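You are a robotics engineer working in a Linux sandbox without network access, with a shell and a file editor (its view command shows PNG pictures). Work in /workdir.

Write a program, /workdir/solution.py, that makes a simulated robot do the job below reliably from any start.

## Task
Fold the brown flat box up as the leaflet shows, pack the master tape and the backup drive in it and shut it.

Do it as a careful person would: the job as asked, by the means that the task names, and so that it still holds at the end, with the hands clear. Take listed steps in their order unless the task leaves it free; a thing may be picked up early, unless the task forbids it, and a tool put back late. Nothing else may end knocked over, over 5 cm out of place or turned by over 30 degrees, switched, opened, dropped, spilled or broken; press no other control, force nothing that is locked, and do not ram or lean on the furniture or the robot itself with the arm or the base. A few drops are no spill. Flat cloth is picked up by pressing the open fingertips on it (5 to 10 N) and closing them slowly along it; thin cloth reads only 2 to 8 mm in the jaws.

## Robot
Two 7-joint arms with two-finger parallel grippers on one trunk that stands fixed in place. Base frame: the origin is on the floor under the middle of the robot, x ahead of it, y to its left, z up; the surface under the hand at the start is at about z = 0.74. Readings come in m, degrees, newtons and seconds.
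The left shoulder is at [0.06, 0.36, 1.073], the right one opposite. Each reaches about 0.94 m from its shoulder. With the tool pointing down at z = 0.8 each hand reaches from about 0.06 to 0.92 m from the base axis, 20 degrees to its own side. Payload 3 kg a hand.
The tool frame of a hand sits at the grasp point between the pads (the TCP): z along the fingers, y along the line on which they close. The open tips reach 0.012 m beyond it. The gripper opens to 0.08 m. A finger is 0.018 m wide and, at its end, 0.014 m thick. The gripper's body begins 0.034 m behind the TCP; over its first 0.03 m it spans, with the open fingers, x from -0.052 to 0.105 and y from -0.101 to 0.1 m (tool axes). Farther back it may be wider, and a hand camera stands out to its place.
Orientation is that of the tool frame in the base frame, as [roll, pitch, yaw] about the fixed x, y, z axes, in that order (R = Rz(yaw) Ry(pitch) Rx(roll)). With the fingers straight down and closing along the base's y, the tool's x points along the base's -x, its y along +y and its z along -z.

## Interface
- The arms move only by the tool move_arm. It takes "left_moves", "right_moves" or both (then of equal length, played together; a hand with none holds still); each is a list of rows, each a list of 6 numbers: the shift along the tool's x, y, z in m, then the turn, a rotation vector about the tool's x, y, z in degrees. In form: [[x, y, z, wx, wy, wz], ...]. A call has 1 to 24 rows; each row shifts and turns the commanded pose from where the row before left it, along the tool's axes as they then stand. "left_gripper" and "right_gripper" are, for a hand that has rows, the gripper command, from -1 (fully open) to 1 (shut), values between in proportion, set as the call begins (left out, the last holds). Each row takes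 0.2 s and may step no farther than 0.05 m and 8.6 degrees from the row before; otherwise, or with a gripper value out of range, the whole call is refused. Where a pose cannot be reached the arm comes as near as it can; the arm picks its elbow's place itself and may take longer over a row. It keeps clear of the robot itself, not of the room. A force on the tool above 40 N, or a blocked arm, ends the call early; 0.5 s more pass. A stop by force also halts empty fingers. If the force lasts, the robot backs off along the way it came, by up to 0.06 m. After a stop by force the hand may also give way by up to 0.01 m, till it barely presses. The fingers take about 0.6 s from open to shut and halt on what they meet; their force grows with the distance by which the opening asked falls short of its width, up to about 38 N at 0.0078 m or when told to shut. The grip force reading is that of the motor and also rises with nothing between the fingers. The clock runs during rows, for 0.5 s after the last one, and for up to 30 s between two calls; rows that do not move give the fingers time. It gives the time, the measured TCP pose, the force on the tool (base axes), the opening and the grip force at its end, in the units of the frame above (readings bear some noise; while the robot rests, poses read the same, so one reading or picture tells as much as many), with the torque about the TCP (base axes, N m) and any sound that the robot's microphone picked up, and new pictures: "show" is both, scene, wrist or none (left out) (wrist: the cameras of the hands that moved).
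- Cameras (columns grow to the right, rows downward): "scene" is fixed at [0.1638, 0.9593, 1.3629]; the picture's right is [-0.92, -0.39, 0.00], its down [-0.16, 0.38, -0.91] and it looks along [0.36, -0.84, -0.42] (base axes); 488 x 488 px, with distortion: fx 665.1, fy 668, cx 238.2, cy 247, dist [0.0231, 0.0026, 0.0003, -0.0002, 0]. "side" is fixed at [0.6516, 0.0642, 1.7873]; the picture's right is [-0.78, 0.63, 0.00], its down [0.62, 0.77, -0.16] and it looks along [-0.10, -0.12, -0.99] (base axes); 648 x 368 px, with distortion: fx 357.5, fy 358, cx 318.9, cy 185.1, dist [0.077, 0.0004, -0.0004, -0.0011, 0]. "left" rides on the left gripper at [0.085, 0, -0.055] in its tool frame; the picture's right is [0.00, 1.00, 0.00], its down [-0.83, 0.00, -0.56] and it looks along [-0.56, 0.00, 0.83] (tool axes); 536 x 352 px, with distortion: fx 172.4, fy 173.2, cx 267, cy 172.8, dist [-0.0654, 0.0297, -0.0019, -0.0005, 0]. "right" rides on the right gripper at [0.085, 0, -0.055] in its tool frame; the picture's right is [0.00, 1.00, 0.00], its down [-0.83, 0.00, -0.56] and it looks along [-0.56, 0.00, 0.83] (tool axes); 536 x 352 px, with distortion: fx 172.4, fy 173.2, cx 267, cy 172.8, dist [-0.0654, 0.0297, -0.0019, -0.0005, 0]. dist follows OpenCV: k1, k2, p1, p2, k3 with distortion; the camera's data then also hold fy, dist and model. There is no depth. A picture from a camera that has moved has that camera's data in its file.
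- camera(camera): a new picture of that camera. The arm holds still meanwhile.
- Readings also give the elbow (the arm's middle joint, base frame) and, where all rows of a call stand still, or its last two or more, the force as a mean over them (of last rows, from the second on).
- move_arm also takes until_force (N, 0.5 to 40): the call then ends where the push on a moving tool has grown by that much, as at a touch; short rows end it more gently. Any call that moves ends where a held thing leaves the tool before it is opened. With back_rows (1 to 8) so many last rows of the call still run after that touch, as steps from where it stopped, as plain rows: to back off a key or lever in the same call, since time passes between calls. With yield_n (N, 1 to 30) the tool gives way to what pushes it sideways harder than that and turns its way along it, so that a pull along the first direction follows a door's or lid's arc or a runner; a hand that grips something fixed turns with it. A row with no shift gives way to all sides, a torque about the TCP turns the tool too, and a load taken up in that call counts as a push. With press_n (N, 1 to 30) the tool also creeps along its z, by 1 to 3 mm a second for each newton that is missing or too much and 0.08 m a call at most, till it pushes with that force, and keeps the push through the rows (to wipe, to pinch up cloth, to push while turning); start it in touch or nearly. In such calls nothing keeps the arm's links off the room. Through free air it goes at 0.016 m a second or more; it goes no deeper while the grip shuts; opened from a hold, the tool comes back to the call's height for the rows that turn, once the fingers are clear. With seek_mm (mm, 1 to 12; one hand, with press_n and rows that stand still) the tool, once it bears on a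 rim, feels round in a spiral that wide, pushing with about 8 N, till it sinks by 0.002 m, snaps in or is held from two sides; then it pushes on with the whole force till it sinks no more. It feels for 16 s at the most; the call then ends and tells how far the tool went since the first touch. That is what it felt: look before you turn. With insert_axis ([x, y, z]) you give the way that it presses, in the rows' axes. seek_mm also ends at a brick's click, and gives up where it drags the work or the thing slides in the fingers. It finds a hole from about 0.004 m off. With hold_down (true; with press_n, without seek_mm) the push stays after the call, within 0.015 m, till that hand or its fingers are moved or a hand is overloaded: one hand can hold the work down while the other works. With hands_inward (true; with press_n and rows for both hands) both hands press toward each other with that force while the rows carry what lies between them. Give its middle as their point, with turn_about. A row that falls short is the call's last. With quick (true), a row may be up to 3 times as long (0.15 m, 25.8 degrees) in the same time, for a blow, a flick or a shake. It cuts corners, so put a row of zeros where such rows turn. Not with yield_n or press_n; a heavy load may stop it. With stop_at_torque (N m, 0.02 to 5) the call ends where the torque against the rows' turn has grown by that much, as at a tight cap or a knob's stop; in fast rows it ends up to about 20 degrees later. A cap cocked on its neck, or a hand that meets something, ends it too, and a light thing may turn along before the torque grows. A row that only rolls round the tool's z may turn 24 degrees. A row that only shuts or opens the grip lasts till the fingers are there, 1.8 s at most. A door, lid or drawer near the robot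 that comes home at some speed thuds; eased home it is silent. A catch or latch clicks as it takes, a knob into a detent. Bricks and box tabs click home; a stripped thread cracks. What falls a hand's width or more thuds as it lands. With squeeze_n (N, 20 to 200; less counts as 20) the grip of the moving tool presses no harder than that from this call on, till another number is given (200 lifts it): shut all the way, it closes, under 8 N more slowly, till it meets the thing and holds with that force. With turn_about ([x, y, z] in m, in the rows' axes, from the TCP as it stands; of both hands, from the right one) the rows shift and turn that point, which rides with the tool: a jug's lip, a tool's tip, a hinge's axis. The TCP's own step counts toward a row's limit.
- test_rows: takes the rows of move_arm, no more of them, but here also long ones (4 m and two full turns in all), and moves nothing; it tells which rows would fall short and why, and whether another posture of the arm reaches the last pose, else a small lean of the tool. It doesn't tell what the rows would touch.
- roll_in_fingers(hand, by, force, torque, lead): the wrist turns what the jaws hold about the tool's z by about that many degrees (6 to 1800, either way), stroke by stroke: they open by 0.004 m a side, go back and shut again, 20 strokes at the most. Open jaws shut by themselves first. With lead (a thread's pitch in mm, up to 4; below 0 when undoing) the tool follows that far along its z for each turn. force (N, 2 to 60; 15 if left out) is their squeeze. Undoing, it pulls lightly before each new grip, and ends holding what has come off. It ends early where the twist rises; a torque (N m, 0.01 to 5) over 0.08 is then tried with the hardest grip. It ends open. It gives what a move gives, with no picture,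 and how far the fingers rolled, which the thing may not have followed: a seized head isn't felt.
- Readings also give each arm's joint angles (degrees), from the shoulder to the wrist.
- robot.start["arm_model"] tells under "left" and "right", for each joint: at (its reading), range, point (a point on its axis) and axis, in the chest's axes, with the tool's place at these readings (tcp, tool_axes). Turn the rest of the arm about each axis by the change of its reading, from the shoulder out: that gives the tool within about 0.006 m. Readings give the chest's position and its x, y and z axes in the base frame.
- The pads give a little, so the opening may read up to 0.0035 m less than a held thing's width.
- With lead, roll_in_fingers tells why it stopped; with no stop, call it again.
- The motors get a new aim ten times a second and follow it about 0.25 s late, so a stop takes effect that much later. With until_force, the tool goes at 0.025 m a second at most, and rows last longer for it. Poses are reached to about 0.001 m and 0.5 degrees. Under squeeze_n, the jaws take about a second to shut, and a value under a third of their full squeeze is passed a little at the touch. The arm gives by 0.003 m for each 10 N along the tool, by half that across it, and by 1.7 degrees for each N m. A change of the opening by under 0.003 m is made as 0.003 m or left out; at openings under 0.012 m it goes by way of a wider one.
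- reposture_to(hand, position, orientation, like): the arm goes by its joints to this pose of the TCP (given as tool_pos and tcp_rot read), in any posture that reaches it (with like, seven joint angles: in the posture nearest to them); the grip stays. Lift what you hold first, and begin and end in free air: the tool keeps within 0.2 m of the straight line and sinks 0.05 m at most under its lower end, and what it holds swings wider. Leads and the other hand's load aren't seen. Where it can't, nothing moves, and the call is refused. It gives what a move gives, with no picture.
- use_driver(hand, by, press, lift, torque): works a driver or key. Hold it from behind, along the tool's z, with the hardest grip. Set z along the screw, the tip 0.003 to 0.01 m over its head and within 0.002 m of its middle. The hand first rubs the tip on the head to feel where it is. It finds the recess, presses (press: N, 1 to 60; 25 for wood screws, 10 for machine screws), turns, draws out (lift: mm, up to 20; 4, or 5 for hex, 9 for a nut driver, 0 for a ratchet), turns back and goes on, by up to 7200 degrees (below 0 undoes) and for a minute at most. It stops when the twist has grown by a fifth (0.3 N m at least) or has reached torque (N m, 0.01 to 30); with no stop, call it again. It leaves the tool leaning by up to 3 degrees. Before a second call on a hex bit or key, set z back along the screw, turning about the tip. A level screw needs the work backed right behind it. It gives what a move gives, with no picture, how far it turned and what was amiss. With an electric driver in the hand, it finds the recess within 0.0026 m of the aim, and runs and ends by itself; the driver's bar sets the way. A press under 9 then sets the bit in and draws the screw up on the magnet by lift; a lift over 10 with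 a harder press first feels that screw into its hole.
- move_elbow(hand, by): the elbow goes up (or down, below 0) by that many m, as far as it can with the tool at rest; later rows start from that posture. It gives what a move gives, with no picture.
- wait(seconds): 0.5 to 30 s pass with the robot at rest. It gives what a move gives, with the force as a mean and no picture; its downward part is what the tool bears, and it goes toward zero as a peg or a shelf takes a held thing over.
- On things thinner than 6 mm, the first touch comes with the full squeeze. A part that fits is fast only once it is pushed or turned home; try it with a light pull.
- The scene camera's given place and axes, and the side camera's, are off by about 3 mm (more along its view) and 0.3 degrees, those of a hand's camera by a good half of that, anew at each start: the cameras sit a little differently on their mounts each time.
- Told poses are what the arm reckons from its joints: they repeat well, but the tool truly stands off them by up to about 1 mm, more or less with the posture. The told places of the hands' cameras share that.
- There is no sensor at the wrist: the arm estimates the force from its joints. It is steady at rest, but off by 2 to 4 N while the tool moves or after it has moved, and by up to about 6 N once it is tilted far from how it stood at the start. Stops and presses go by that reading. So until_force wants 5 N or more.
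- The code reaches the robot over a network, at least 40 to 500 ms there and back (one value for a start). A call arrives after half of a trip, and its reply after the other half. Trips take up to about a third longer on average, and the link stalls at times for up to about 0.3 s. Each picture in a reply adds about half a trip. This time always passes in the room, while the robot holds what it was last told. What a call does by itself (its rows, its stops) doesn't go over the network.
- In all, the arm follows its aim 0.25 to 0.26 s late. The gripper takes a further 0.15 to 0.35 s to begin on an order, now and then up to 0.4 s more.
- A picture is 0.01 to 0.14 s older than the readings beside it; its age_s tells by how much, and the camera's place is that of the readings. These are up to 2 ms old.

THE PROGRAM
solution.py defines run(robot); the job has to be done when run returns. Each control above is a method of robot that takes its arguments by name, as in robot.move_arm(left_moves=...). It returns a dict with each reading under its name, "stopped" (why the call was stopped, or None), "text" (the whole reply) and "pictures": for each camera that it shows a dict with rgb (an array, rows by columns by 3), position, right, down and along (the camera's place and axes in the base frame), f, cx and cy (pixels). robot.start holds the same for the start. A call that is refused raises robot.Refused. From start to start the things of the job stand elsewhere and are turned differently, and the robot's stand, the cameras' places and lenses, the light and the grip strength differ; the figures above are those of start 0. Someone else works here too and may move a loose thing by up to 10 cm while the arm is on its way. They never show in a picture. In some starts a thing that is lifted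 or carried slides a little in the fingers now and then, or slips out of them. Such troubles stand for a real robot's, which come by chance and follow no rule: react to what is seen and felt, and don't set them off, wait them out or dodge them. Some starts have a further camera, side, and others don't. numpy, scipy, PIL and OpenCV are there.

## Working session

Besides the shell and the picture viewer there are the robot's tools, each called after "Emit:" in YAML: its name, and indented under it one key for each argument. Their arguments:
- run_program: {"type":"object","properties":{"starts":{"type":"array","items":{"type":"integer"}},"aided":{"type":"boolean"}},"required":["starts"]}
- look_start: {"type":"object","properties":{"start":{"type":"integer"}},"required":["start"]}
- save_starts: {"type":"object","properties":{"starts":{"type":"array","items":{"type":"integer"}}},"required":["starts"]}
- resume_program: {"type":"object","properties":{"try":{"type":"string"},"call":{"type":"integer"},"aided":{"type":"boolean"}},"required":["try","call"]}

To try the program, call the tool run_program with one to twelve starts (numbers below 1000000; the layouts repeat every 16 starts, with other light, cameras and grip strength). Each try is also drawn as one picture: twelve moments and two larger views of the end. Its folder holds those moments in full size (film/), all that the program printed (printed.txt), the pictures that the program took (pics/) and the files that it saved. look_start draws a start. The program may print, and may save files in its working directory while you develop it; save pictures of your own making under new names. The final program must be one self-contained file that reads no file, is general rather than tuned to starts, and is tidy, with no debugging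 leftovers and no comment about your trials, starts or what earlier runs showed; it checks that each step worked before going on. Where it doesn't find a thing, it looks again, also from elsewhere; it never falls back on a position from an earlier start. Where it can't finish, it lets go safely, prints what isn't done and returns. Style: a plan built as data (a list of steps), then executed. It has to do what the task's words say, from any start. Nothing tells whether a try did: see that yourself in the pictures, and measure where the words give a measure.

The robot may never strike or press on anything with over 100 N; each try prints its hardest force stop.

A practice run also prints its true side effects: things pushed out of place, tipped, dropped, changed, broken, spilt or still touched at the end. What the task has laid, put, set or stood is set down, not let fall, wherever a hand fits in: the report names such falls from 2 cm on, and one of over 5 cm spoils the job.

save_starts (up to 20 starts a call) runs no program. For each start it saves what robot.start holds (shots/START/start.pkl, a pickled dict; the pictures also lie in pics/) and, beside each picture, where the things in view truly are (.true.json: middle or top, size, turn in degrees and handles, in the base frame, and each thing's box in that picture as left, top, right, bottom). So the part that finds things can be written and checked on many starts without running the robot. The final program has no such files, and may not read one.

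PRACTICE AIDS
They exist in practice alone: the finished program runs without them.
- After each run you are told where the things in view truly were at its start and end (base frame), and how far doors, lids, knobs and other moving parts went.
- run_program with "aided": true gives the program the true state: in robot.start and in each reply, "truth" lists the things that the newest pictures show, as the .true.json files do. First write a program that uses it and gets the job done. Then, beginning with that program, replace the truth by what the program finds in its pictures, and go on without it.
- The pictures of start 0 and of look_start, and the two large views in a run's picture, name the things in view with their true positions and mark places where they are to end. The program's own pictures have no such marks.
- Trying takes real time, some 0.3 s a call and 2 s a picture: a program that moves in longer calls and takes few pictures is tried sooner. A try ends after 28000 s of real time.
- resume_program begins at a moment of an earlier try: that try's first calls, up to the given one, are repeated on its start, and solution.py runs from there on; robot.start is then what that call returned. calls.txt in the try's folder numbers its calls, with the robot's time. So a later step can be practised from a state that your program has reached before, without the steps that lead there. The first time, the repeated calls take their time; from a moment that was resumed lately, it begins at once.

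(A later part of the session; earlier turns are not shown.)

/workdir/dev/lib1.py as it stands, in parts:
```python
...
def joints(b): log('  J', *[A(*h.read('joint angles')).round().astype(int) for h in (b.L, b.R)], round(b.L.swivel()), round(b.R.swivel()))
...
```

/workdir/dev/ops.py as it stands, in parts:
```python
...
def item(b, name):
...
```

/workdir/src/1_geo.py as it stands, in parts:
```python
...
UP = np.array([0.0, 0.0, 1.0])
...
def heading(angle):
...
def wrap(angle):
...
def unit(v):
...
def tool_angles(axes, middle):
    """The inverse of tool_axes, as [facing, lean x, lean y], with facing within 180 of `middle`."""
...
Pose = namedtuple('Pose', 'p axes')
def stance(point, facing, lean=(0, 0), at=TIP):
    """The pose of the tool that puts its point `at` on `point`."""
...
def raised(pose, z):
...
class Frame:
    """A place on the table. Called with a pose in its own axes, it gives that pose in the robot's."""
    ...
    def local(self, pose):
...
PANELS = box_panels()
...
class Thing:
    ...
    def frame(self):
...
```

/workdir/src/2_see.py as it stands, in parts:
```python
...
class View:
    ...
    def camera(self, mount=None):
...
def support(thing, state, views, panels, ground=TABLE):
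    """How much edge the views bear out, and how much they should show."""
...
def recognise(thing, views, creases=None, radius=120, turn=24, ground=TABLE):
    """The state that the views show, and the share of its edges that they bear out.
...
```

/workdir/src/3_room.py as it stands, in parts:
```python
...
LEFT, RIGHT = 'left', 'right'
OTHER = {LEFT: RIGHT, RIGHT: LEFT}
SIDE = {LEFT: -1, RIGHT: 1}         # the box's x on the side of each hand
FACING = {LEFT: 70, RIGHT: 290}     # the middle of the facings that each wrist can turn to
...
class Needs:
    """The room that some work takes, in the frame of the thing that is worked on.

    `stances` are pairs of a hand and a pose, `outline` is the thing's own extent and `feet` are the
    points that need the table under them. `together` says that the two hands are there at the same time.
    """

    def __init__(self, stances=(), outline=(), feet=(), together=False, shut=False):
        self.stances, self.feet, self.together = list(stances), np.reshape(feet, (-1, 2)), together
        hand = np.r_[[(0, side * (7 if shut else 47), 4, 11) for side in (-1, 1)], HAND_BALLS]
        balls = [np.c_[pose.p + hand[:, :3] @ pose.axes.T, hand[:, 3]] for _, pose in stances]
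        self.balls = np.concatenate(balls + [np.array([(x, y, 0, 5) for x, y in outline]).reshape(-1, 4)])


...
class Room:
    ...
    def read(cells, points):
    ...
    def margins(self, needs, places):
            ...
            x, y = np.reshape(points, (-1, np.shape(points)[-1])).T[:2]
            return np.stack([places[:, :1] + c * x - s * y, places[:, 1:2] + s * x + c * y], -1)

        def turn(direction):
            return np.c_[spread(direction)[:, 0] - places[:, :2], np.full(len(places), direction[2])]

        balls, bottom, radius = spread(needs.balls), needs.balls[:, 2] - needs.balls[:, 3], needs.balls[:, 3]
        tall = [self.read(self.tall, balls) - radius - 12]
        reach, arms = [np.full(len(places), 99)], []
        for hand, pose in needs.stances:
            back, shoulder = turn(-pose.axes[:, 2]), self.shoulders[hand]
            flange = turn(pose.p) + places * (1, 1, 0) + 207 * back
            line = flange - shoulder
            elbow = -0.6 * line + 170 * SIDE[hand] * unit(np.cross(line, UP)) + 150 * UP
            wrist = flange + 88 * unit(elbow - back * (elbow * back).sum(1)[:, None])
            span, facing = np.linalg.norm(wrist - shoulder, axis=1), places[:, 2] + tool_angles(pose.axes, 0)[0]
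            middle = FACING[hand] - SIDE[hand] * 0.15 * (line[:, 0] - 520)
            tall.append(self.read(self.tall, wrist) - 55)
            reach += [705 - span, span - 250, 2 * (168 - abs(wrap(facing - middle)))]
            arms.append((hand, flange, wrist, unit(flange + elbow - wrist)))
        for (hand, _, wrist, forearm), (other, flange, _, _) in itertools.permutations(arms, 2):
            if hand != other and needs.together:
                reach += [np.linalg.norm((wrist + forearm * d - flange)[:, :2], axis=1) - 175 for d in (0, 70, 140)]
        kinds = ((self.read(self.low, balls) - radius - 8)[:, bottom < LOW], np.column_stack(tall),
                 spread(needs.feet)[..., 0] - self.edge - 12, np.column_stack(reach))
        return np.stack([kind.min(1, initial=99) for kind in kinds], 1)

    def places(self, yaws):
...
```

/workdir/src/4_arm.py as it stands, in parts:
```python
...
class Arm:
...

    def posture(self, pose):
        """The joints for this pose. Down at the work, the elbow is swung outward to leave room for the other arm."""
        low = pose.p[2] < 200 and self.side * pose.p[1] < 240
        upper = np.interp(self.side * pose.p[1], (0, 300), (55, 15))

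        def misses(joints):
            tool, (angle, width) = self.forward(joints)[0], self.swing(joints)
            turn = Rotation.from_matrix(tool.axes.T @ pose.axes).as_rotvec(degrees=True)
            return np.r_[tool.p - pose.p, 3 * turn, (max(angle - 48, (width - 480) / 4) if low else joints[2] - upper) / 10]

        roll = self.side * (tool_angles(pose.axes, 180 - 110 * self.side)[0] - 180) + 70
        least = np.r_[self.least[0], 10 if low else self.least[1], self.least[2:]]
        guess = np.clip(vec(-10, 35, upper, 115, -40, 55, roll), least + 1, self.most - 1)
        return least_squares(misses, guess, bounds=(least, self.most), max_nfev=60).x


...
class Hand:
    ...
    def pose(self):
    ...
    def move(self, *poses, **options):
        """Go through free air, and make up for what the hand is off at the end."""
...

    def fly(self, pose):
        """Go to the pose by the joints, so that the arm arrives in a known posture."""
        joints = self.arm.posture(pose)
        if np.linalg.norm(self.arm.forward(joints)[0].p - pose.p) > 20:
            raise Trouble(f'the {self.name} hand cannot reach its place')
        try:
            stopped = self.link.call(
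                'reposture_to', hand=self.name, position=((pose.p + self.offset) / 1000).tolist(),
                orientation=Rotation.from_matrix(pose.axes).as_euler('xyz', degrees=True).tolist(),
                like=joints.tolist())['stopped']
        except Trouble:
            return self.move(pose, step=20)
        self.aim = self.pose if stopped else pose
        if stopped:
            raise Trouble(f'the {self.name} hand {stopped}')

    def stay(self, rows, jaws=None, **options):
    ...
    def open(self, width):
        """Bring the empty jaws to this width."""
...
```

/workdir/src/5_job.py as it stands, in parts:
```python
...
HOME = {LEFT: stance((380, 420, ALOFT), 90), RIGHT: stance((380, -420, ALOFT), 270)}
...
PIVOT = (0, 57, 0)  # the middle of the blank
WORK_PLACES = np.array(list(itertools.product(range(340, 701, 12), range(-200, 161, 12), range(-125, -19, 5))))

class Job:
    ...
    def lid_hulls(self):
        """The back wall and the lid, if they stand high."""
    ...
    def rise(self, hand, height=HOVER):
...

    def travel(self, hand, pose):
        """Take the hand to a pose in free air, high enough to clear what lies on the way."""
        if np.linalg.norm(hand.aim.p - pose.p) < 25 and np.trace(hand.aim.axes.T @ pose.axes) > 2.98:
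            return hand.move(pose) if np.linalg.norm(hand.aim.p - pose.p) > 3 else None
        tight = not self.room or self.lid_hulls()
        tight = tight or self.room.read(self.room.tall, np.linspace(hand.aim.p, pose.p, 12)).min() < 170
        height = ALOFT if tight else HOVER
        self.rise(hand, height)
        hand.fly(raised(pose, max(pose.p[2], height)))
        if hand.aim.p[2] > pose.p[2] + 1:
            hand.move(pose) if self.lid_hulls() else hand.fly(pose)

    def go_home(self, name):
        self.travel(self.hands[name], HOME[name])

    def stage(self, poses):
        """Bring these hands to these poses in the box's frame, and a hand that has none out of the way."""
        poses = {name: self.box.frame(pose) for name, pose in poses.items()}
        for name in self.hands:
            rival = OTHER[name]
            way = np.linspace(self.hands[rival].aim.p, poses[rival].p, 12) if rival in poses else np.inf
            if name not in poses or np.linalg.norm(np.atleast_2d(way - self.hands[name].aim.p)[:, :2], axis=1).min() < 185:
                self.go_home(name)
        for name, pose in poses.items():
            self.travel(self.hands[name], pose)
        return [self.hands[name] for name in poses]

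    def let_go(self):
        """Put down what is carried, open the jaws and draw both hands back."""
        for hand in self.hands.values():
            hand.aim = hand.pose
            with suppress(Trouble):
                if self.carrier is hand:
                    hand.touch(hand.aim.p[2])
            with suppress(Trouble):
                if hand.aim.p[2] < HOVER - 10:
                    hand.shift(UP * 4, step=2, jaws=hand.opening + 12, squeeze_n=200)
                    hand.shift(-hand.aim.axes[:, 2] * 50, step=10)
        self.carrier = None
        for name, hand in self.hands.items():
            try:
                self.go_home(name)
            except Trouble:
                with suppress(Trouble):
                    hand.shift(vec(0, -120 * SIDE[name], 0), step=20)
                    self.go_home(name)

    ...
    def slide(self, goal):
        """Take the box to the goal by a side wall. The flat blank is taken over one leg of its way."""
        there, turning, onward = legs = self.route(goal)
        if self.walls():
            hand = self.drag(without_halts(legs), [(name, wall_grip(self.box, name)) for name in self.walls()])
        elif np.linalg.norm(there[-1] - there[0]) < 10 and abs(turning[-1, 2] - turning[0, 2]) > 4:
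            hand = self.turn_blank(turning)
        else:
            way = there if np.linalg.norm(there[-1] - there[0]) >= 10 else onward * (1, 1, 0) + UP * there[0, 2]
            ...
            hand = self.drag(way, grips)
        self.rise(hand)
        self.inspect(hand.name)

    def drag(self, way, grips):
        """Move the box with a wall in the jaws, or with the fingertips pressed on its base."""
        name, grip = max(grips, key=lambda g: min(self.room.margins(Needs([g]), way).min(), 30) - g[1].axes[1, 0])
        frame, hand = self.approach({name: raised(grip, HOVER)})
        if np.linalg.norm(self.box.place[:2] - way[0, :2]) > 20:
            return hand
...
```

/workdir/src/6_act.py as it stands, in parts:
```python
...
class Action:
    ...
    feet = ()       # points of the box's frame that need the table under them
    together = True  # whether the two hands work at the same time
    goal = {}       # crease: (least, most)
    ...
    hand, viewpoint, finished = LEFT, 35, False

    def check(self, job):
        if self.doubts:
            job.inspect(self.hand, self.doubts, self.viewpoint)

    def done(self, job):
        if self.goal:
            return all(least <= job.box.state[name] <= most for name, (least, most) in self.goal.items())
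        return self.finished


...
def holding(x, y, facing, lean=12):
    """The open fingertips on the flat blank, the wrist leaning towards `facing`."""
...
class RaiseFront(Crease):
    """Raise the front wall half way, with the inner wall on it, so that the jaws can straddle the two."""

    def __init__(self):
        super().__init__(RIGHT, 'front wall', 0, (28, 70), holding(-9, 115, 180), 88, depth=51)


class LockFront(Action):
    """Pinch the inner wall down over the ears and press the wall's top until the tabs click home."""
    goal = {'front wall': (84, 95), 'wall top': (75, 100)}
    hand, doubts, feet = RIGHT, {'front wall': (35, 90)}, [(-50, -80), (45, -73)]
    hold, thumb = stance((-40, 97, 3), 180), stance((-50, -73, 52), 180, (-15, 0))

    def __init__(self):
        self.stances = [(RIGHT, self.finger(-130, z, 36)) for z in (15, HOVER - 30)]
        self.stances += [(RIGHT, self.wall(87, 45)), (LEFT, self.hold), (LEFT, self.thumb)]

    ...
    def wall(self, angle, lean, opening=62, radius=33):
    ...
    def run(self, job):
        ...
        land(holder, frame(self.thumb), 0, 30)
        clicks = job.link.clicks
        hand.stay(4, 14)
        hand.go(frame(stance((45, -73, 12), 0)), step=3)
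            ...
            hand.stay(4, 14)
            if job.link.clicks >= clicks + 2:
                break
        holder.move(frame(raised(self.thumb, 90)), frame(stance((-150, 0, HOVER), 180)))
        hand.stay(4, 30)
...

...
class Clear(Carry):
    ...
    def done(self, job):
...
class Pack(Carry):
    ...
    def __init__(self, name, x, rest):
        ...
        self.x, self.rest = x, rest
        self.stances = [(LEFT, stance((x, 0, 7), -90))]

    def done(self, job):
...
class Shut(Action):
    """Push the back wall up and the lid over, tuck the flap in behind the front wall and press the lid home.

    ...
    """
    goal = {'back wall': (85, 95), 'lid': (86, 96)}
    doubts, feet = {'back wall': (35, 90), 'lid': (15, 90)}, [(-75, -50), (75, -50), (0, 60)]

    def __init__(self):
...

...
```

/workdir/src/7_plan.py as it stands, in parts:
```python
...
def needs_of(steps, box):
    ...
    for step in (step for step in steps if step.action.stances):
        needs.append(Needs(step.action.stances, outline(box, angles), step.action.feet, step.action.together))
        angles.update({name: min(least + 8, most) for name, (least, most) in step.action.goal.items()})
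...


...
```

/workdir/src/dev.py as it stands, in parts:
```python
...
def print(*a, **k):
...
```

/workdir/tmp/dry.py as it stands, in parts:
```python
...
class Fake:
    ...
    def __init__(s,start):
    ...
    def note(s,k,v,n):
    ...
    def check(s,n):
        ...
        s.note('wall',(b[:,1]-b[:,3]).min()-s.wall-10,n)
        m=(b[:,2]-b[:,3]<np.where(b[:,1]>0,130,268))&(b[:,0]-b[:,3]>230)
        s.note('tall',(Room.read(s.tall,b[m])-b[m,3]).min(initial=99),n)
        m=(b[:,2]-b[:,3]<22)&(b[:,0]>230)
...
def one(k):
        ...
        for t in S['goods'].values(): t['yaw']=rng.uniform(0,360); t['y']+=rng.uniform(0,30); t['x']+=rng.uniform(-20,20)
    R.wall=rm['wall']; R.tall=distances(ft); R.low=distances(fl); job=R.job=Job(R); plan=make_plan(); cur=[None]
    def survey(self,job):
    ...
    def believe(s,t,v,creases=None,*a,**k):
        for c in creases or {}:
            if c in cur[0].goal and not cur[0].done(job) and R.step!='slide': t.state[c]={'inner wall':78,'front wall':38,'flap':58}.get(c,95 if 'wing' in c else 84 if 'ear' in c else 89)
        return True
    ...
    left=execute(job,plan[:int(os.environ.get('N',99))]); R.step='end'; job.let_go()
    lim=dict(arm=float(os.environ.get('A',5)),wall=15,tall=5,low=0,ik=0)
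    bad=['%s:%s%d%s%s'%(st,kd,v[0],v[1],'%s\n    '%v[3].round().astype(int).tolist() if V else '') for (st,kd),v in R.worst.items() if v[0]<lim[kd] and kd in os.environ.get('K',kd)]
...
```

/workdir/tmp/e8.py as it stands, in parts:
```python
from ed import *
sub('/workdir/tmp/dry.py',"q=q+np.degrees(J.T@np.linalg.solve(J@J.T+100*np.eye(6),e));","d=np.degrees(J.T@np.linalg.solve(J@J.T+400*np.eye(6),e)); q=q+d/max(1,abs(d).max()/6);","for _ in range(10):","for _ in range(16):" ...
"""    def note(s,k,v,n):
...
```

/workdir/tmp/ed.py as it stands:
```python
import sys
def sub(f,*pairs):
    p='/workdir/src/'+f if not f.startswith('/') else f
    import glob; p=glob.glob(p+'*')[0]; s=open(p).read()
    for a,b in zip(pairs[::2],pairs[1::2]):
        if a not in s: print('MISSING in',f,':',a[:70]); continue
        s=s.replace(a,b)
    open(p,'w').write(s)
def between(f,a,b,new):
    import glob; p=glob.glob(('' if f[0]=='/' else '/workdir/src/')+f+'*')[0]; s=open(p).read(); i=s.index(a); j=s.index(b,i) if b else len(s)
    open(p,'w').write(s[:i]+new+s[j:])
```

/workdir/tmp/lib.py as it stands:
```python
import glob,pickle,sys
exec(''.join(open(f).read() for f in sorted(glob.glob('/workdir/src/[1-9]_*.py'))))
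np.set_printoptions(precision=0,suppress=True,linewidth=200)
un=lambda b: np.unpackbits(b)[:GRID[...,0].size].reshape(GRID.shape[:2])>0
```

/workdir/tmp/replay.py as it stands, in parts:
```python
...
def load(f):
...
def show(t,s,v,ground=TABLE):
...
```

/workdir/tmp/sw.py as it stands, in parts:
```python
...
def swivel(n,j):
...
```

```bash
cd /workdir/tmp; cat > e1.py <<'E'
from ed import *
sub('/workdir/tmp/dry.py',"""        m=(b[:,2]-b[:,3]<np.where(b[:,1]>0,130,268))&(b[:,0]-b[:,3]>230)
""","""        q=b[:,:2]-s.LC-(0,8); u=q@heading(-100)[:2]; d=q@heading(-10)[:2]; z=b[:,2]
        e=np.c_[np.maximum(-u,u-420),np.max([z*.467-d*.884,z-265,d-193,-d],0)]
        s.note('leaf',(np.linalg.norm(np.maximum(e,0),axis=1)+np.minimum(e.max(1),0)-b[:,3]).min(),n)
        m=(b[:,2]-b[:,3]<np.where(b[:,1]>0,130,-99))&(b[:,0]-b[:,3]>230)
""","R.wall=rm['wall'];","import lay; R.LC=np.array(lay.LC[k%100]); R.wall=rm['wall'];","tall=5,low=0","tall=5,leaf=10,low=0")
sub('6_',"        super().__init__(RIGHT, 'front wall', 0, (28, 70), holding(-9, 115, 180), 88, depth=51)\n","        super().__init__(RIGHT, 'front wall', 0, (28, 70), holding(-9, 115, 180), 88, depth=51)\n        self.doubts = {'front wall': (0, 50), 'inner wall': (70, 90)}\n")
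E
python3 e1.py; python3 dry.py -v 4 6 7 9 10 11 8 1 | cut -c1-150; python3 - <<'E'
from replay import *
L,t,vs=load('../runs/101_start10/look_0535_box.pkl'); s,q=recognise(t,vs,{'front wall': (0, 50), 'inner wall': (70, 90)}); print(q,s['front wall'],s['inner wall'],s['wall top'],L['truth'])
E
```

```text
4 n429 9>520,-32,-75 16>484,-32,-50
     3:tall4l[364, 322, 44, 60, 0, 0, -87, 43, 70, 162, -89, 40, -55]
     21:ik-11l[340, 400, 40, 240, 0, 0, -164, -6, 164, 174, 21, 1, 38]
    
6 n366 13>508,-32,-55
     13~:wall-9r[542, -20, 330, 305, 0, 0, -85, 51, 126, 152, -43, 62, 24]
     13:wall-25r[356, -138, 330, 215, -12, -9, -94, 56, 135, 157, -47, 61, 37]
    
7 n403 10>544,4,-84 16>508,4,-59
     22:ik-7r[409, -53, 107, 210, -33, -19, 82, 23, -36, 160, 1, -33, 22]
    
9 n436 6>523,-80,153 6>440,-140,-84 9>520,-56,-85 16>436,-104,-65 22>484,-80,-50
     slide:ik-2r[433, -201, 170, 205, -27, -13, 28, -2, 6, 148, 135, -6, -127]
     21:ik-12l[340, 410, 40, 150, 0, 0, -164, -6, 163, 174, 24, 1, -55]
    
10 n435 4>499,128,-105 11>520,4,-75 16>484,4,-50
     
11 n418 4>472,4,-88 13>496,-8,-55
     
8 n423 4>425,-17,-88 9>544,-32,-85 16>424,-56,-75 20>496,-32,-55
     3:low-6l[732, 57, 32, 88, 0, 0, -9, 72, 51, 72, -57, 62, -44]
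     slide:ik-15r[404, -151, 35, 195, -29, -8, -110, -31, 149, 162, 0, -33, 31]
    
1 n421 4>426,5,-124 (6:R-3) 8>520,-8,-75 16>484,-32,-50
     2:ik-12l[340, 290, 91, 120, 0, 0, -32, -8, 57, 174, 33, 11, -68]
    
0.871370616985513 10.41188136096765 101.2816054919942 9.975316413988137 {'x': 527.0, 'y': 27.0, 'yaw': -75.0, 'tilt': 0, 'cz': 741.0, 'right front ear': 81.8, 'right side': 84.7, 'left front ear': 82.2, 'wall top': 3.6, 'inner wall': 88.0, 'right back ear': 82.1, 'right wing': 0.1, 'back wall': 0.0, 'lid': 0.0, 'left side': 84.9, 'flap': -0.0, 'front wall': 39.9, 'left back ear': 88.3, 'left wing': 0.1}
```

```bash
cd /workdir/tmp; python3 - <<'E'
from replay import *
L,t,vs=load('../runs/101_start10/look_0535_box.pkl'); s,q=recognise(t,vs,{'front wall': (0, 50), 'inner wall': (70, 90)})
T={**s,**{k:v for k,v in L['truth'].items() if k in PANELS}}
E=np.ones(len(t.names),bool)
print(support(t,s,vs,E),support(t,T,vs,E), t.state['wall top'])
raw=cv2.resize(np.asarray(vs[0].picture['rgb'])[...,::-1].copy(),None,fx=1.5,fy=1.5,interpolation=cv2.INTER_CUBIC)
c=lambda im: cv2.resize(im[30:330,450:760],None,fx=1.7,fy=1.7)
cv2.imwrite('a.png',np.hstack([c(raw),c(show(t,s,vs[0])),c(show(t,T,vs[0]))]))
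E
```

```text
[235.8 270.6] [218.1 259.6] 8.23392778565821
```

View /workdir/tmp/a.png

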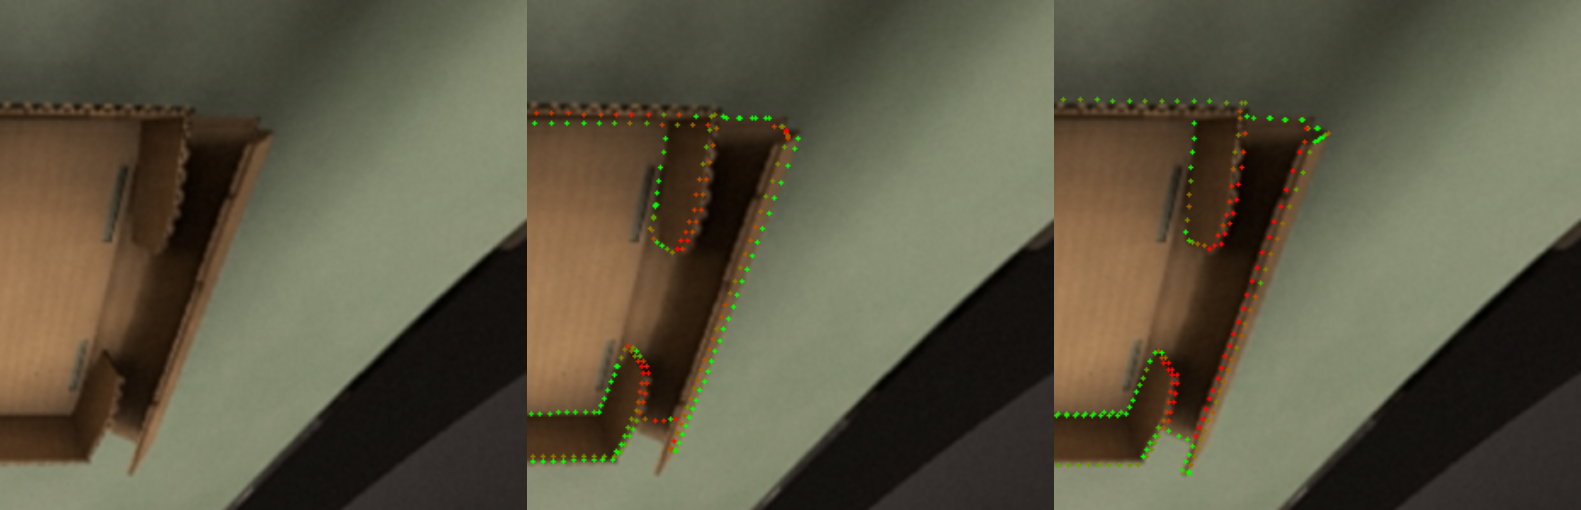

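```bash
cd /workdir/tmp; cat > t3.py <<'E'
from replay import *
import glob,multiprocessing as mp
def job(f):
    try:
        L=pickle.load(open(f,'rb')); T=L['truth']
        if len(L['views'])!=1 or not (T.get('inner wall',0)>50 and T.get('front wall',0)<70): return
        L,t,vs=load(f); t.state.update({'front wall':0,'inner wall':75,'wall top':9})
        s,q=recognise(t,vs,{'front wall': (0, 50), 'inner wall': (70, 90)})
        eye=Frame(s['x'],s['y'],s['yaw']).local(Pose(vs[0].camera()[0],np.eye(3))).p
        return tuple((eye/20).round()*20),'%d/%d,%d/%d'%(s['front wall'],T['front wall'],s['inner wall'],T['inner wall'])
    except Exception as e: return
with mp.Pool(2) as P: R=[r for r in P.map(job,sorted(glob.glob('../runs/0[89]*/look*box.pkl')+glob.glob('../runs/10*/look*box.pkl'))) if r]
D={}
for e,s in R: D.setdefault(e,[]).append(s)
for e in D: print([int(v) for v in e],*D[e][:14])
E
export OMP_NUM_THREADS=1; time python3 t3.py
```

```text
[120, -120, 200] 0/0,107/77 39/38,79/79 38/38,80/79 40/39,81/88
[0, -280, 160] 0/0,81/77 0/0,75/75 0/0,82/65 0/0,83/67
[0, -240, 160] 0/0,77/75 41/39,83/76 0/0,81/79 0/0,69/71 0/0,67/71 0/0,68/71 0/0,68/71 0/0,68/71 0/0,68/71 0/0,68/71 0/0,68/71 0/0,68/71 0/0,68/71 0/0,73/69
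[120, -140, 200] 39/39,78/76
[100, 40, 240] 0/0,81/79 2/38,105/79 0/0,62/65 0/0,64/67 0/0,67/69 10/39,100/88
[100, 20, 240] 0/0,71/71
[-80, 140, 160] 0/0,68/67
[-100, 40, 240] 0/0,64/67
real	0m15.729s
user	0m22.442s
sys	0m0.570s
```

```bash
cd /workdir/tmp; cat > e1.py <<'E'
from ed import *
between('3_',"            line = flange - shoulder","        for (hand, _, wrist","""            line = flange - shoulder
            inward = line - 88 * unit(line - back * (line * back).sum(1)[:, None])
            span, facing = np.linalg.norm(inward, axis=1), places[:, 2] + tool_angles(pose.axes, 0)[0]
            bend = np.degrees(np.arccos(-(inward * back).sum(1) / span)) - np.interp(span, (250, 400, 700), (68, 60, 23))
            middle = FACING[hand] - SIDE[hand] * 0.15 * (line[:, 0] - 520)
            reach += [700 - span, span - 240, 2 * (168 - abs(wrap(facing - middle))), 3 * (bend + 28)]
            elbow = -0.6 * line + 170 * SIDE[hand] * unit(np.cross(line, UP)) + 150 * UP
            wrist = flange + 88 * unit(elbow - back * (elbow * back).sum(1)[:, None])
            tall.append(self.read(self.tall, wrist) - 30)
            arms.append((hand, flange, wrist, unit(flange + elbow - wrist)))
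""")
sub('5_',"""        self.rise(hand, height)
        hand.fly(raised(pose, max(pose.p[2], height)))
        if hand.aim.p[2] > pose.p[2] + 1:
            hand.move(pose) if self.lid_hulls() else hand.fly(pose)
""","""        self.rise(hand)
        climb = hand.move if self.lid_hulls() or not self.room else hand.fly
        if hand.aim.p[2] < height - 20:
            climb(raised(hand.aim, height))
        hand.fly(raised(pose, max(pose.p[2], height)))
        if hand.aim.p[2] > pose.p[2] + 1:
            climb(pose)
""")
sub('6_','''straddle the two."""
''','''straddle the two."""
    viewpoint = -125
''',
"    hand, doubts, feet = RIGHT, {'front wall': (35, 90)}, [(-50, -80), (45, -73)]\n","    hand, viewpoint, doubts = RIGHT, -125, {'front wall': (35, 90), 'wall top': (40, 88)}\n    feet, clicks = [(-50, -80), (45, -73)], 0\n",
"    goal = {'front wall': (84, 95), 'wall top': (75, 100)}\n","    goal = {'front wall': (82, 97)}\n",
"""        clicks = job.link.clicks
        hand.stay(4, 14)""","""        earlier = job.link.clicks - self.clicks
        hand.stay(4, 14)""",
"""            if job.link.clicks >= clicks + 2:
                break
""","""            self.clicks = job.link.clicks - earlier
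            if self.clicks >= 2:
                break
""",
"""    def check(self, job):
        super().check(job)
        if job.box.state['front wall'] < 84:
            job.box.state['wall top'] = 35
""","""    def done(self, job):
        return self.clicks >= 2 and super().done(job)
""")
sub('/workdir/tmp/dry.py',"{'inner wall':78,'front wall':38,'flap':58}","{'inner wall':78,'front wall':38 if R.step=='14' else 89,'flap':58,'back wall':31 if R.step=='19' else 90,'lid':18 if R.step=='19' else 90}")
E
python3 e1.py; python3 dry.py -v | cut -c1-150 | grep -v "^ *$"
```

```text
0 n395 4>580,2,-83 16>484,40,-70 20>616,-32,-35
     slide:ik-6r[662, -118, 35, 235, -17, -25, -159, -55, 164, 88, -109, -33, 80]
1 n443 4>426,6,-124 (6:R-3) 8>520,16,-85 16>496,-8,-50 17>496,-8,-90 22>520,-32,-25
     slide:ik-5r[583, -137, 35, 242, -14, -27, -159, -45, 164, 112, -94, -33, 51]
     21:low-6l[360, 350, 30, 90, 0, 0, -1, 13, -5, 169, -27, -2, -68]
2 n417 9>532,-32,-90 16>424,16,-80 22>508,-56,-25
     slide:ik-6r[574, -117, 35, 245, -13, -27, -156, -45, 164, 112, -94, -33, 51]
3 n463 6>459,-69,-102 13>544,-140,-40 17>520,-44,-89 22>520,-116,-30
     slide:ik-12r[596, -176, 35, 237, -16, -25, -164, -45, 164, 113, -93, -33, 49]
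     12:ik-16r[396, -144, 62, 167, -21, 5, 37, 12, -9, 152, -80, 12, 119]
     15:ik-18r[506, -255, 128, 320, -23, -28, -63, 23, 79, 148, 79, 0, -209]
     15:arm-78l[456, -162, 110, 140, -11, 10, -1, 54, 59, 109, -74, 45, 57]
4 n454 8>532,-8,-90 16>520,-8,-45 17>520,-8,-90 22>520,-32,-25
     3:tall4l[361, 315, 44, 60, 0, 0, -84, 40, 69, 162, -88, 37, -53]
     slide:ik-10r[607, -137, 35, 242, -14, -27, -159, -48, 164, 105, -99, -33, 58]
     slide:leaf-19r[608, -132, 35, 245, -13, -27, -164, -47, 164, 107, -99, -33, 50]
5 n417 4>562,39,-92 13>544,16,-85 16>448,28,-75 22>520,-20,-25
     slide:ik-4r[580, -96, 35, 245, -13, -27, -155, -47, 164, 108, -96, -33, 56]
6 n390 13>544,16,-85 16>460,28,-75 22>532,4,-25
     slide:ik-4r[592, -72, 35, 245, -13, -27, -153, -49, 164, 101, -100, -33, 64]
     19:wall13r[440, -67, 330, 195, -29, -8, -72, 48, 119, 145, -75, 58, 74]
7 n415 10>544,16,-84 16>460,28,-74 22>532,4,-25
     slide:ik-4r[592, -72, 35, 245, -13, -27, -153, -49, 164, 101, -100, -33, 64]
8 n443 4>425,-17,-88 9>544,-32,-85 15>604,-92,-40 17>472,-44,-95 22>592,-68,-35
     3:low-6l[732, 57, 32, 88, 0, 0, -9, 72, 51, 72, -57, 62, -44]
     slide:ik-4r[449, -155, 35, 192, -29, -6, -120, -33, 154, 157, 0, -33, 28]
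     15:arm-3l[516, -114, 110, 140, -11, 10, -7, 54, 58, 108, -72, 43, 49]
9 n462 6>523,-80,153 6>440,-140,-84 9>520,-56,-85 15>544,-152,-40 17>520,-44,-90 22>520,-116,-30
     slide:ik-12r[596, -176, 35, 238, -16, -25, -164, -45, 164, 113, -93, -33, 49]
     15:ik-17r[506, -267, 128, 320, -23, -28, -67, 26, 81, 149, 75, -2, -209]
     15:arm-77l[456, -174, 90, 140, -11, 10, 3, 56, 56, 106, -75, 44, 58]
10 n422 4>491,110,-105 11>520,52,-80 16>436,76,-65 !the left hand cannot reach its place !the left hand cannot reach its place !the left hand cannot r
     16~:arm-21r[593, 141, 330, 205, -16, -8, 2, 36, 55, 89, -43, 58, 42]
     16:arm-21r[593, 141, 330, 205, -16, -8, 2, 36, 55, 89, -43, 58, 42]
11 n431 4>531,43,-88 16>460,28,-75 22>520,-20,-25
     slide:ik-4r[580, -96, 35, 245, -13, -27, -155, -47, 164, 108, -96, -33, 56]
     16~:arm-12r[626, 64, 330, 195, -17, -5, -7, 31, 55, 95, -41, 55, 46]
     16:arm-12r[626, 64, 330, 195, -17, -5, -7, 31, 55, 95, -41, 55, 46]
12 n435 9>520,4,-85 16>436,-32,-65 17>436,-32,-90 22>544,-68,-30
     4~:tall-2l[356, 310, 330, 90, 0, 0, -56, -13, 58, 164, -18, 54, -70]
     slide:ik-6l[469, 86, 98, 185, -30, -3, 34, 15, -3, 140, -87, 16, 119]
13 n419 9>556,-44,-90 16>448,-80,-70 17>448,-44,-95 22>580,-104,-35
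     slide:ik-9l[383, 0, 35, 193, -29, -7, -31, 99, 78, 140, -131, 105, 119]
     13:arm2r[418, -44, 49, 180, 20, 0, -34, 68, 70, 125, -60, 65, 75]
```

```bash
cd /workdir/tmp; cat > e1.py <<'E'
from ed import *
sub('3_',"""            bend = np.degrees(np.arccos(-(inward * back).sum(1) / span)) - np.interp(span, (250, 400, 700), (68, 60, 23))
""","",", 3 * (bend + 28)]","]",
"""            inward = line - 88 * unit(line - back * (line * back).sum(1)[:, None])
            span, facing = np.linalg.norm(inward, axis=1), places[:, 2] + tool_angles(pose.axes, 0)[0]
""","""            span = np.linalg.norm(line - 88 * unit(line - back * (line * back).sum(1)[:, None]), axis=1)
            facing = places[:, 2] + tool_angles(pose.axes, 0)[0]
""",
"reach, arms = [np.full(len(places), 99)], []","reach, arms = [10 + 4 * (np.ptp(needs.yaws) / 2 - abs(wrap(places[:, 2] - np.mean(needs.yaws))))], []",
"`together` says that the two hands are there at the same time.","`yaws` are the least and most that the thing may be turned, and\n    `together` says that the two hands are there at the same time.",
"feet=(), together=False, shut=False):\n        self.stances, self.feet, self.together = list(stances), np.reshape(feet, (-1, 2)), together",
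"feet=(), yaws=(-360, 360), together=False, shut=False):\n        self.stances, self.feet, self.yaws, self.together = list(stances), np.reshape(feet, (-1, 2)), yaws, together")
sub('4_',"        least = np.r_[self.least[0], 10 if low else self.least[1], self.least[2:]]\n","        least = np.where(low & np.isin(range(7), (1, 5)), 10, self.least)\n")
sub('7_',"step.action.feet, step.action.together","step.action.feet, step.action.yaws, step.action.together")
sub('6_',"    together = True  # whether","    yaws = (-125, -60)  # how the box may be turned\n    together = True  # whether",
"    feet, clicks = [(-50, -80), (45, -73)], 0\n","    feet, yaws, clicks = [(-50, -80), (45, -73)], (-100, -72), 0\n",
"[(RIGHT, self.wall(87, 45)), (LEFT","[(RIGHT, self.wall(87, 45)), (RIGHT, self.wall(87, 0)), (LEFT",
"    doubts, feet = {'back wall': (35, 90), 'lid': (15, 90)}, [(-75, -50), (75, -50), (0, 60)]\n","    doubts = {'back wall': (35, 90), 'lid': (15, 90)}\n    feet, yaws = [(-75, -50), (75, -50), (0, 60)], (-110, -35)\n",
"        self.stances = [(LEFT, stance((x, 0, 7), -90))]\n","        self.stances, self.yaws = [(LEFT, stance((x, 0, 7), -90))], Shut.yaws\n")
sub('5_',"range(-125, -19, 5)","range(-125, -34, 5)")
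between('5_',"        for name in self.hands:\n            rival","        return [self.hands[name] for name in poses]","""        for name in sorted(self.hands, key=lambda name: -self.hands[name].aim.p[0]):
            hand, rival = self.hands[name], OTHER[name]
            way = np.linspace(self.hands[rival].aim.p, poses.get(rival, HOME[rival]).p, 12)[:, None, :2]
            arm = hand.aim.p + np.outer((0, 100, 200), unit(hand.arm.points[0] - hand.aim.p))
            crossing = (np.linalg.norm(way - arm[:, :2], axis=2) < (185, 130, 130)).any()
            if name not in poses or crossing and np.linalg.norm(way[-1] - way[0]) > 25:
                self.go_home(name)
        for name in sorted(poses, key=lambda name: poses[name].p[0]):
            self.travel(self.hands[name], poses[name])
""")
sub('5_',"        for name, hand in self.hands.items():\n            try:","        for name, hand in sorted(self.hands.items(), key=lambda item: -item[1].aim.p[0]):\n            try:")
E
python3 e1.py; python3 dry.py -v | cut -c1-250 | grep -v "^ *$"
```

```text
0 n382 4>580,2,-83 16>508,4,-60
     22:ik-7r[409, -53, 107, 210, -33, -19, 82, 23, -36, 160, 1, -33, 22]
1 n430 4>426,5,-124 (6:R-3) 8>520,-8,-75 16>436,-20,-65 22>484,4,-50
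     slide:ik-9r[433, -117, 35, 205, -27, -13, 51, 30, -15, 156, 0, -33, 15]
     slide~:tall-3l[360, 310, 330, 90, 0, 0, -57, -14, 59, 164, -16, 53, -72]
2 n412 9>532,-32,-85 16>508,-8,-60
     22:ik-4r[400, -70, 130, 210, -33, -19, 70, 14, -23, 164, 12, -33, 7]
3 n452 6>459,-69,-102 9>520,-56,-84 16>448,-116,-59 22>520,-80,-40
     3~:tall-4l[330, 200, 330, 90, 0, 0, -40, -12, 62, 161, -14, 57, -53]
     19:ik-17r[453, -213, 250, 210, -26, -15, -158, 6, 164, 142, -139, -20, 119]
4 n439 8>520,4,-75 16>436,-20,-65 22>484,4,-50
     slide:ik-9r[433, -117, 35, 205, -27, -13, 51, 30, -15, 156, 0, -33, 15]
5 n408 4>562,39,-92 13>544,4,-85 16>496,-20,-60 (22:T-3)
     22:ik-7r[388, -82, 130, 210, -33, -19, 83, 14, -37, 167, 7, -33, 13]
6 n373 13>544,-20,-85 16>508,4,-60 !the left hand cannot reach its place !the left hand cannot reach its place !the left hand cannot reach its place !the left hand cannot reach its place !the left hand cannot reach its place LEFT pack the backup driv
7 n407 10>544,4,-84 16>508,4,-59
     22:ik-7r[409, -53, 107, 210, -33, -19, 82, 23, -36, 160, 1, -33, 22]
8 n427 4>425,-17,-88 9>544,-32,-85 16>448,-68,-70 20>496,-20,-55
     3:low-6l[732, 57, 32, 88, 0, 0, -9, 72, 51, 72, -57, 62, -44]
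     slide:ik-4r[436, -164, 67, 200, -28, -10, 42, 22, -11, 162, 4, -33, 9]
9 n449 4>523,-80,153 4>440,-140,-84 9>520,-56,-85 16>448,-116,-60 22>520,-80,-40
     19:ik-17r[453, -213, 250, 210, -26, -15, -158, 6, 164, 142, -139, -20, 119]
10 n447 4>491,110,-105 11>520,4,-75 16>436,-20,-65 22>484,4,-50
     slide:ik-9r[433, -117, 35, 205, -27, -13, 51, 30, -15, 156, 0, -33, 15]
     18:leaf-15r[663, -45, 24, 295, 6, -14, -18, 68, 53, 91, -47, 49, -69]
     19:wall13r[433, -117, 330, 205, -27, -13, -92, 47, 127, 153, -67, 45, 55]
11 n426 4>531,31,-88 16>508,4,-60
     22:ik-7r[409, -53, 107, 210, -33, -19, 82, 23, -36, 160, 1, -33, 22]
12 n420 9>520,-56,-75 16>436,-56,-65 22>508,-32,-45
     4~:tall-2l[336, 240, 330, 90, 0, 0, -47, -14, 63, 164, -14, 55, -60]
     slide:ik-4r[433, -153, 67, 205, -27, -13, 39, 22, -8, 162, 1, -33, 6]
13 n416 9>568,-44,-85 16>460,-116,-65 22>532,-68,-50
     19:ik-8r[457, -213, 210, 205, -27, -13, -157, 3, 164, 144, -134, -13, 119]
```

```bash
cd /workdir/tmp; cat > e1.py <<'E'
from ed import *
sub('3_',"self.read(self.tall, wrist) - 30","self.read(self.tall, wrist) - 50")
between('5_',"        self.rise(hand)\n        climb","    def go_home","""        self.rise(hand)
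        if hand.aim.p[2] < height - 20:
            self.climb(hand, raised(hand.aim, height))
        hand.fly(raised(pose, max(pose.p[2], height)))
        if hand.aim.p[2] > pose.p[2] + 1:
            self.climb(hand, pose)

    def climb(self, hand, pose):
        \"\"\"Go up or down: straight beside the raised lid, elsewhere by the joints.\"\"\"
        x, y, _ = self.box.frame.local(pose).p
        if not self.room or self.lid_hulls() and y > 30 and abs(x) < 250:
            hand.move(pose)
        else:
            hand.fly(pose)

""")
E
python3 e1.py; X="
f0=Hand.fly
def f1(s,p,f0=f0):
    try: f0(s,p)
    except Trouble: sys.stdout.write(str((p.p,tool_angles(p.axes,0),s.arm.posture(p).round()))+'\n'); raise
Hand.fly=f1
" python3 dry.py -v | cut -c1-200 | grep -v "^ *$" | uniq
```

```text
0 n382 4>580,2,-83 16>508,4,-60
1 n430 4>426,5,-124 (6:R-3) 8>520,-8,-75 16>436,-20,-65 22>484,4,-50
     slide~:tall-3l[360, 310, 330, 90, 0, 0, -57, -14, 59, 164, -16, 53, -72]
2 n412 9>532,-32,-85 16>508,-8,-60
     21:ik-6l[355, 23, 68, 202, 0, 0, -41, 99, 83, 139, -101, 92, 119]
3 n452 6>459,-69,-102 9>520,-56,-84 16>448,-116,-59 22>520,-80,-40
     3~:tall-4l[330, 200, 330, 90, 0, 0, -40, -12, 62, 161, -14, 57, -53]
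     20~:tall4l[330, 182, 130, 90, 0, 0, -49, -5, 73, 161, -19, 51, -46]
     21:ik-5l[397, -28, 68, 210, 0, 0, 164, -46, -119, 129, -63, 45, 119]
4 n436 8>520,4,-75 16>436,-20,-65 22>484,4,-50
     3~:tall-2l[350, 270, 330, 0, 0, 0, -51, -13, 60, 163, -16, 54, -154]
     20:ik-4l[368, 270, 20, 0, 0, 0, -133, -18, 164, 161, 61, 5, -209]
5 n408 4>562,39,-92 13>544,4,-85 16>496,-20,-60 (22:T-3)
(array([420., 450., 330.]), array([-90.,  -0.,  -0.]), array([  87.,  -91.,  -56.,  138.,  -63.,  122., -201.]))
6 n373 13>544,-20,-85 16>508,4,-60 !the left hand cannot reach its place !the left hand cannot reach its place !the left hand cannot reach its place !the left hand cannot reach its place !the left han
7 n407 10>544,4,-84 16>508,4,-59
8 n427 4>425,-17,-88 9>544,-32,-85 16>448,-68,-70 20>496,-20,-55
     3:low-6l[732, 57, 32, 88, 0, 0, -9, 72, 51, 72, -57, 62, -44]
     21:ik-10l[370, 50, 68, 206, 0, 0, -47, 99, 83, 141, -101, 92, 119]
9 n449 4>523,-80,153 4>440,-140,-84 9>520,-56,-85 16>448,-116,-60 22>520,-80,-40
     3:tall-6l[369, 253, 44, 150, 0, 0, -57, 26, 58, 159, -76, 23, 43]
     20~:tall-6l[339, 184, 130, 120, 0, 0, -49, -5, 73, 161, -18, 50, -17]
     21:ik-11l[338, 9, 68, 200, 0, 0, 141, -99, -97, 139, -100, 92, 119]
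10 n445 4>491,110,-105 11>520,4,-75 16>436,4,-65 22>484,4,-50
     18:leaf7r[663, -21, 24, 295, 6, -14, -15, 69, 52, 88, -46, 49, -68]
11 n426 4>531,31,-88 16>508,4,-60
12 n421 9>520,-56,-75 16>436,-56,-65 22>508,-32,-45
     3:tall-8l[373, 276, 44, 150, 0, 0, -49, 19, 47, 161, -67, 15, 34]
13 n416 9>568,-44,-85 16>460,-116,-65 22>532,-68,-50
```

```bash
cd /workdir/tmp; cat > e1.py <<'E'
from ed import *
sub('3_',"""            facing = places[:, 2] + tool_angles(pose.axes, 0)[0]
            middle = FACING[hand] - SIDE[hand] * 0.15 * (line[:, 0] - 520)
            reach += [700 - span, span - 240, 2 * (168 - abs(wrap(facing - middle)))]
""","""            facing = FACING[hand] + wrap(places[:, 2] + tool_angles(pose.axes, 0)[0] - FACING[hand])
            roll = facing - 180 - np.degrees(np.arctan2(line[:, 1], line[:, 0])) - 50 * SIDE[hand]
            reach += [700 - span, span - 240, 2 * (152 - abs(roll))]
""")
sub('4_','''    def posture(self, pose):
        """The joints for this pose. Down at the work, the elbow is swung outward to leave room for the other arm."""
        low = pose.p[2] < 200 and self.side * pose.p[1] < 240
''','''    def posture(self, pose, wide=False):
        """The joints for this pose; if `wide`, with the elbow swung outward to leave room for the other arm."""
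''',"if low else joints","if wide else joints","np.where(low & np","np.where(wide & np",
"    def fly(self, pose):","    def fly(self, pose, wide=False):","joints = self.arm.posture(pose)","joints = self.arm.posture(pose, wide and pose.p[2] < 200)")
sub('5_',"def travel(self, hand, pose):","def travel(self, hand, pose, wide=False):","hand.fly(raised(pose, max(pose.p[2], height)))","hand.fly(raised(pose, max(pose.p[2], height)), wide)",
"self.climb(hand, pose)","self.climb(hand, pose, wide)","def climb(self, hand, pose):","def climb(self, hand, pose, wide=False):","            hand.fly(pose)\n","            hand.fly(pose, wide)\n",
"self.travel(self.hands[name], poses[name])","self.travel(self.hands[name], poses[name], wide=True)")
E
python3 e1.py; python3 dry.py -v | cut -c1-200 | grep -v "^ *$" | uniq
```

```text
0 n383 4>580,2,-83 16>508,4,-60
     slide:ik-13l[506, 33, 35, 210, -26, -15, -32, 99, 81, 125, -128, 104, 119]
1 n429 4>426,5,-124 8>520,-8,-75 16>436,-20,-65 22>484,4,-50
2 n416 9>532,-32,-85 16>508,-8,-60
     slide:ik-2l[481, 50, 67, 185, -30, -3, 74, 30, -40, 134, -73, 3, 119]
     21:ik-6l[355, 23, 68, 202, 0, 0, -41, 99, 83, 139, -101, 92, 119]
3 n451 6>459,-69,-102 9>520,-56,-84 16>448,-116,-59 22>520,-80,-40
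     2:ik-2l[330, 200, 91, 90, 0, 0, -87, 8, 109, 170, -32, 15, -38]
     21:ik-4l[338, 19, 68, 210, 0, 0, 164, -31, -122, 144, -56, 31, 119]
4 n436 8>520,4,-75 16>436,-20,-65 22>484,4,-50
     3~:tall-3l[350, 270, 330, 0, 0, 0, -53, -15, 63, 164, -13, 52, -156]
5 n410 4>562,39,-92 13>544,4,-85 16>496,-20,-60 (22:T-3)
     slide:ik-9l[472, 43, 35, 206, -27, -13, -36, 99, 79, 133, -129, 104, 119]
6 n381 13>544,-20,-85 16>508,4,-60
     slide:ik-4l[473, 23, 35, 204, -27, -12, -33, 99, 80, 130, -129, 104, 119]
7 n411 10>544,4,-84 16>508,4,-59
     slide:ik-9l[472, 43, 35, 206, -27, -13, -36, 99, 79, 133, -129, 104, 119]
8 n427 4>425,-17,-88 9>544,-32,-85 16>448,-68,-70 20>496,-20,-55
     3:low-6l[732, 57, 32, 88, 0, 0, -5, 68, 43, 73, -48, 58, -47]
     21:ik-13l[338, 82, 66, 206, 0, 0, -55, 99, 80, 149, -102, 92, 119]
9 n447 4>523,-80,153 4>440,-140,-84 9>520,-56,-85 16>448,-116,-60 22>520,-80,-40
     3:tall-6l[369, 253, 44, 150, 0, 0, -16, 12, 24, 164, -46, 7, 23]
     21:ik-11l[338, 9, 68, 200, 0, 0, 141, -99, -97, 139, -100, 92, 119]
10 n444 4>491,110,-105 11>520,4,-75 16>436,4,-65 22>484,4,-50
     18:leaf7r[663, -21, 24, 295, 6, -14, -15, 69, 52, 88, -46, 49, -68]
11 n428 4>531,31,-88 16>508,4,-60
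     slide:ik-7l[460, 68, 35, 205, -27, -13, -41, 99, 78, 138, -130, 104, 119]
12 n419 9>520,-56,-75 16>436,-56,-65 22>508,-32,-45
13 n415 9>568,-44,-85 16>460,-116,-65 22>532,-68,-50
```

```bash
cd /workdir/tmp; python3 - <<'E'
from sw import *
for run,a,b in (('101_start10',768,808),('101_start10',585,594),('101_start10',699,710),('101_start10',716,738)):
    f=open('/workdir/runs/%s/joints.pkl'%run,'rb'); o=[]; last=None
    while 1:
        try: n,h,c,rows,j,p,r,F=pickle.load(f)
        except EOFError: break
        if a<=n<=b:
            s,E,t=swivel(h,j)
            if last is None or np.linalg.norm(t-last)>40: o.append('%d%s%s:%.0f(%d,%d,%d q6=%d q7=%d)'%(n,h[0],'F' if c[0]=='r' else '',s,*t,j[5],j[6]))
            last=t
    print(*o)
E
```

```text
768l:69(611,369,130 q6=73 q7=-196) 772l:69(615,371,40 q6=67 q7=-195) 776l:71(388,91,67 q6=69 q7=-143) 779l:71(482,2,27 q6=68 q7=111) 782l:70(482,3,74 q6=70 q7=110) 784l:71(503,-40,19 q6=68 q7=109) 786l:71(495,-23,129 q6=75 q7=108) 789l:70(495,-24,330 q6=91 q7=104) 790lF:-9(486,141,330 q6=60 q7=-45) 791l:-6(486,140,272 q6=51 q7=-43) 793l:-9(485,141,330 q6=60 q7=-45) 794lF:-11(337,519,330 q6=66 q7=-38) 795l:-4(338,518,130 q6=23 q7=-37) 798l:1(343,521,41 q6=3 q7=-13) 802l:5(393,75,68 q6=17 q7=53) 803l:7(506,-49,27 q6=29 q7=76) 806l:6(507,-48,129 q6=39 q7=73)
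586r:-15(499,-70,130 q6=-11 q7=42) 587r:-23(502,-69,35 q6=-22 q7=47) 590r:-22(423,-89,35 q6=-32 q7=38) 593r:-11(400,-92,130 q6=-18 q7=19)
700r:15(402,-93,130 q6=18 q7=111) 701r:43(403,-93,36 q6=43 q7=110) 704r:44(493,-117,35 q6=34 q7=93) 706r:34(493,-117,130 q6=26 q7=84) 709r:41(492,-117,329 q6=41 q7=49) 710rF:8(531,-13,330 q6=63 q7=-72)
716l:15(631,132,131 q6=42 q7=-119) 717rF:-17(490,-116,330 q6=22 q7=-16) 718r:-7(490,-117,130 q6=-17 q7=21) 720l:15(631,132,131 q6=42 q7=-119) 721r:-7(490,-117,130 q6=-17 q7=21) 722r:-18(488,-118,35 q6=-32 q7=31) 725l:16(629,130,21 q6=33 q7=-114) 728l:-1(527,84,101 q6=41 q7=-37) 731l:0(502,82,150 q6=36 q7=-51) 732l:-0(477,136,149 q6=33 q7=-47) 733r:-18(487,-117,35 q6=-32 q7=31) 734r:-9(488,-117,130 q6=-17 q7=28) 735r:-17(488,-117,330 q6=22 q7=-16) 736rF:-12(380,-419,341 q6=67 q7=-109) 737l:1(476,135,330 q6=46 q7=-81)
```

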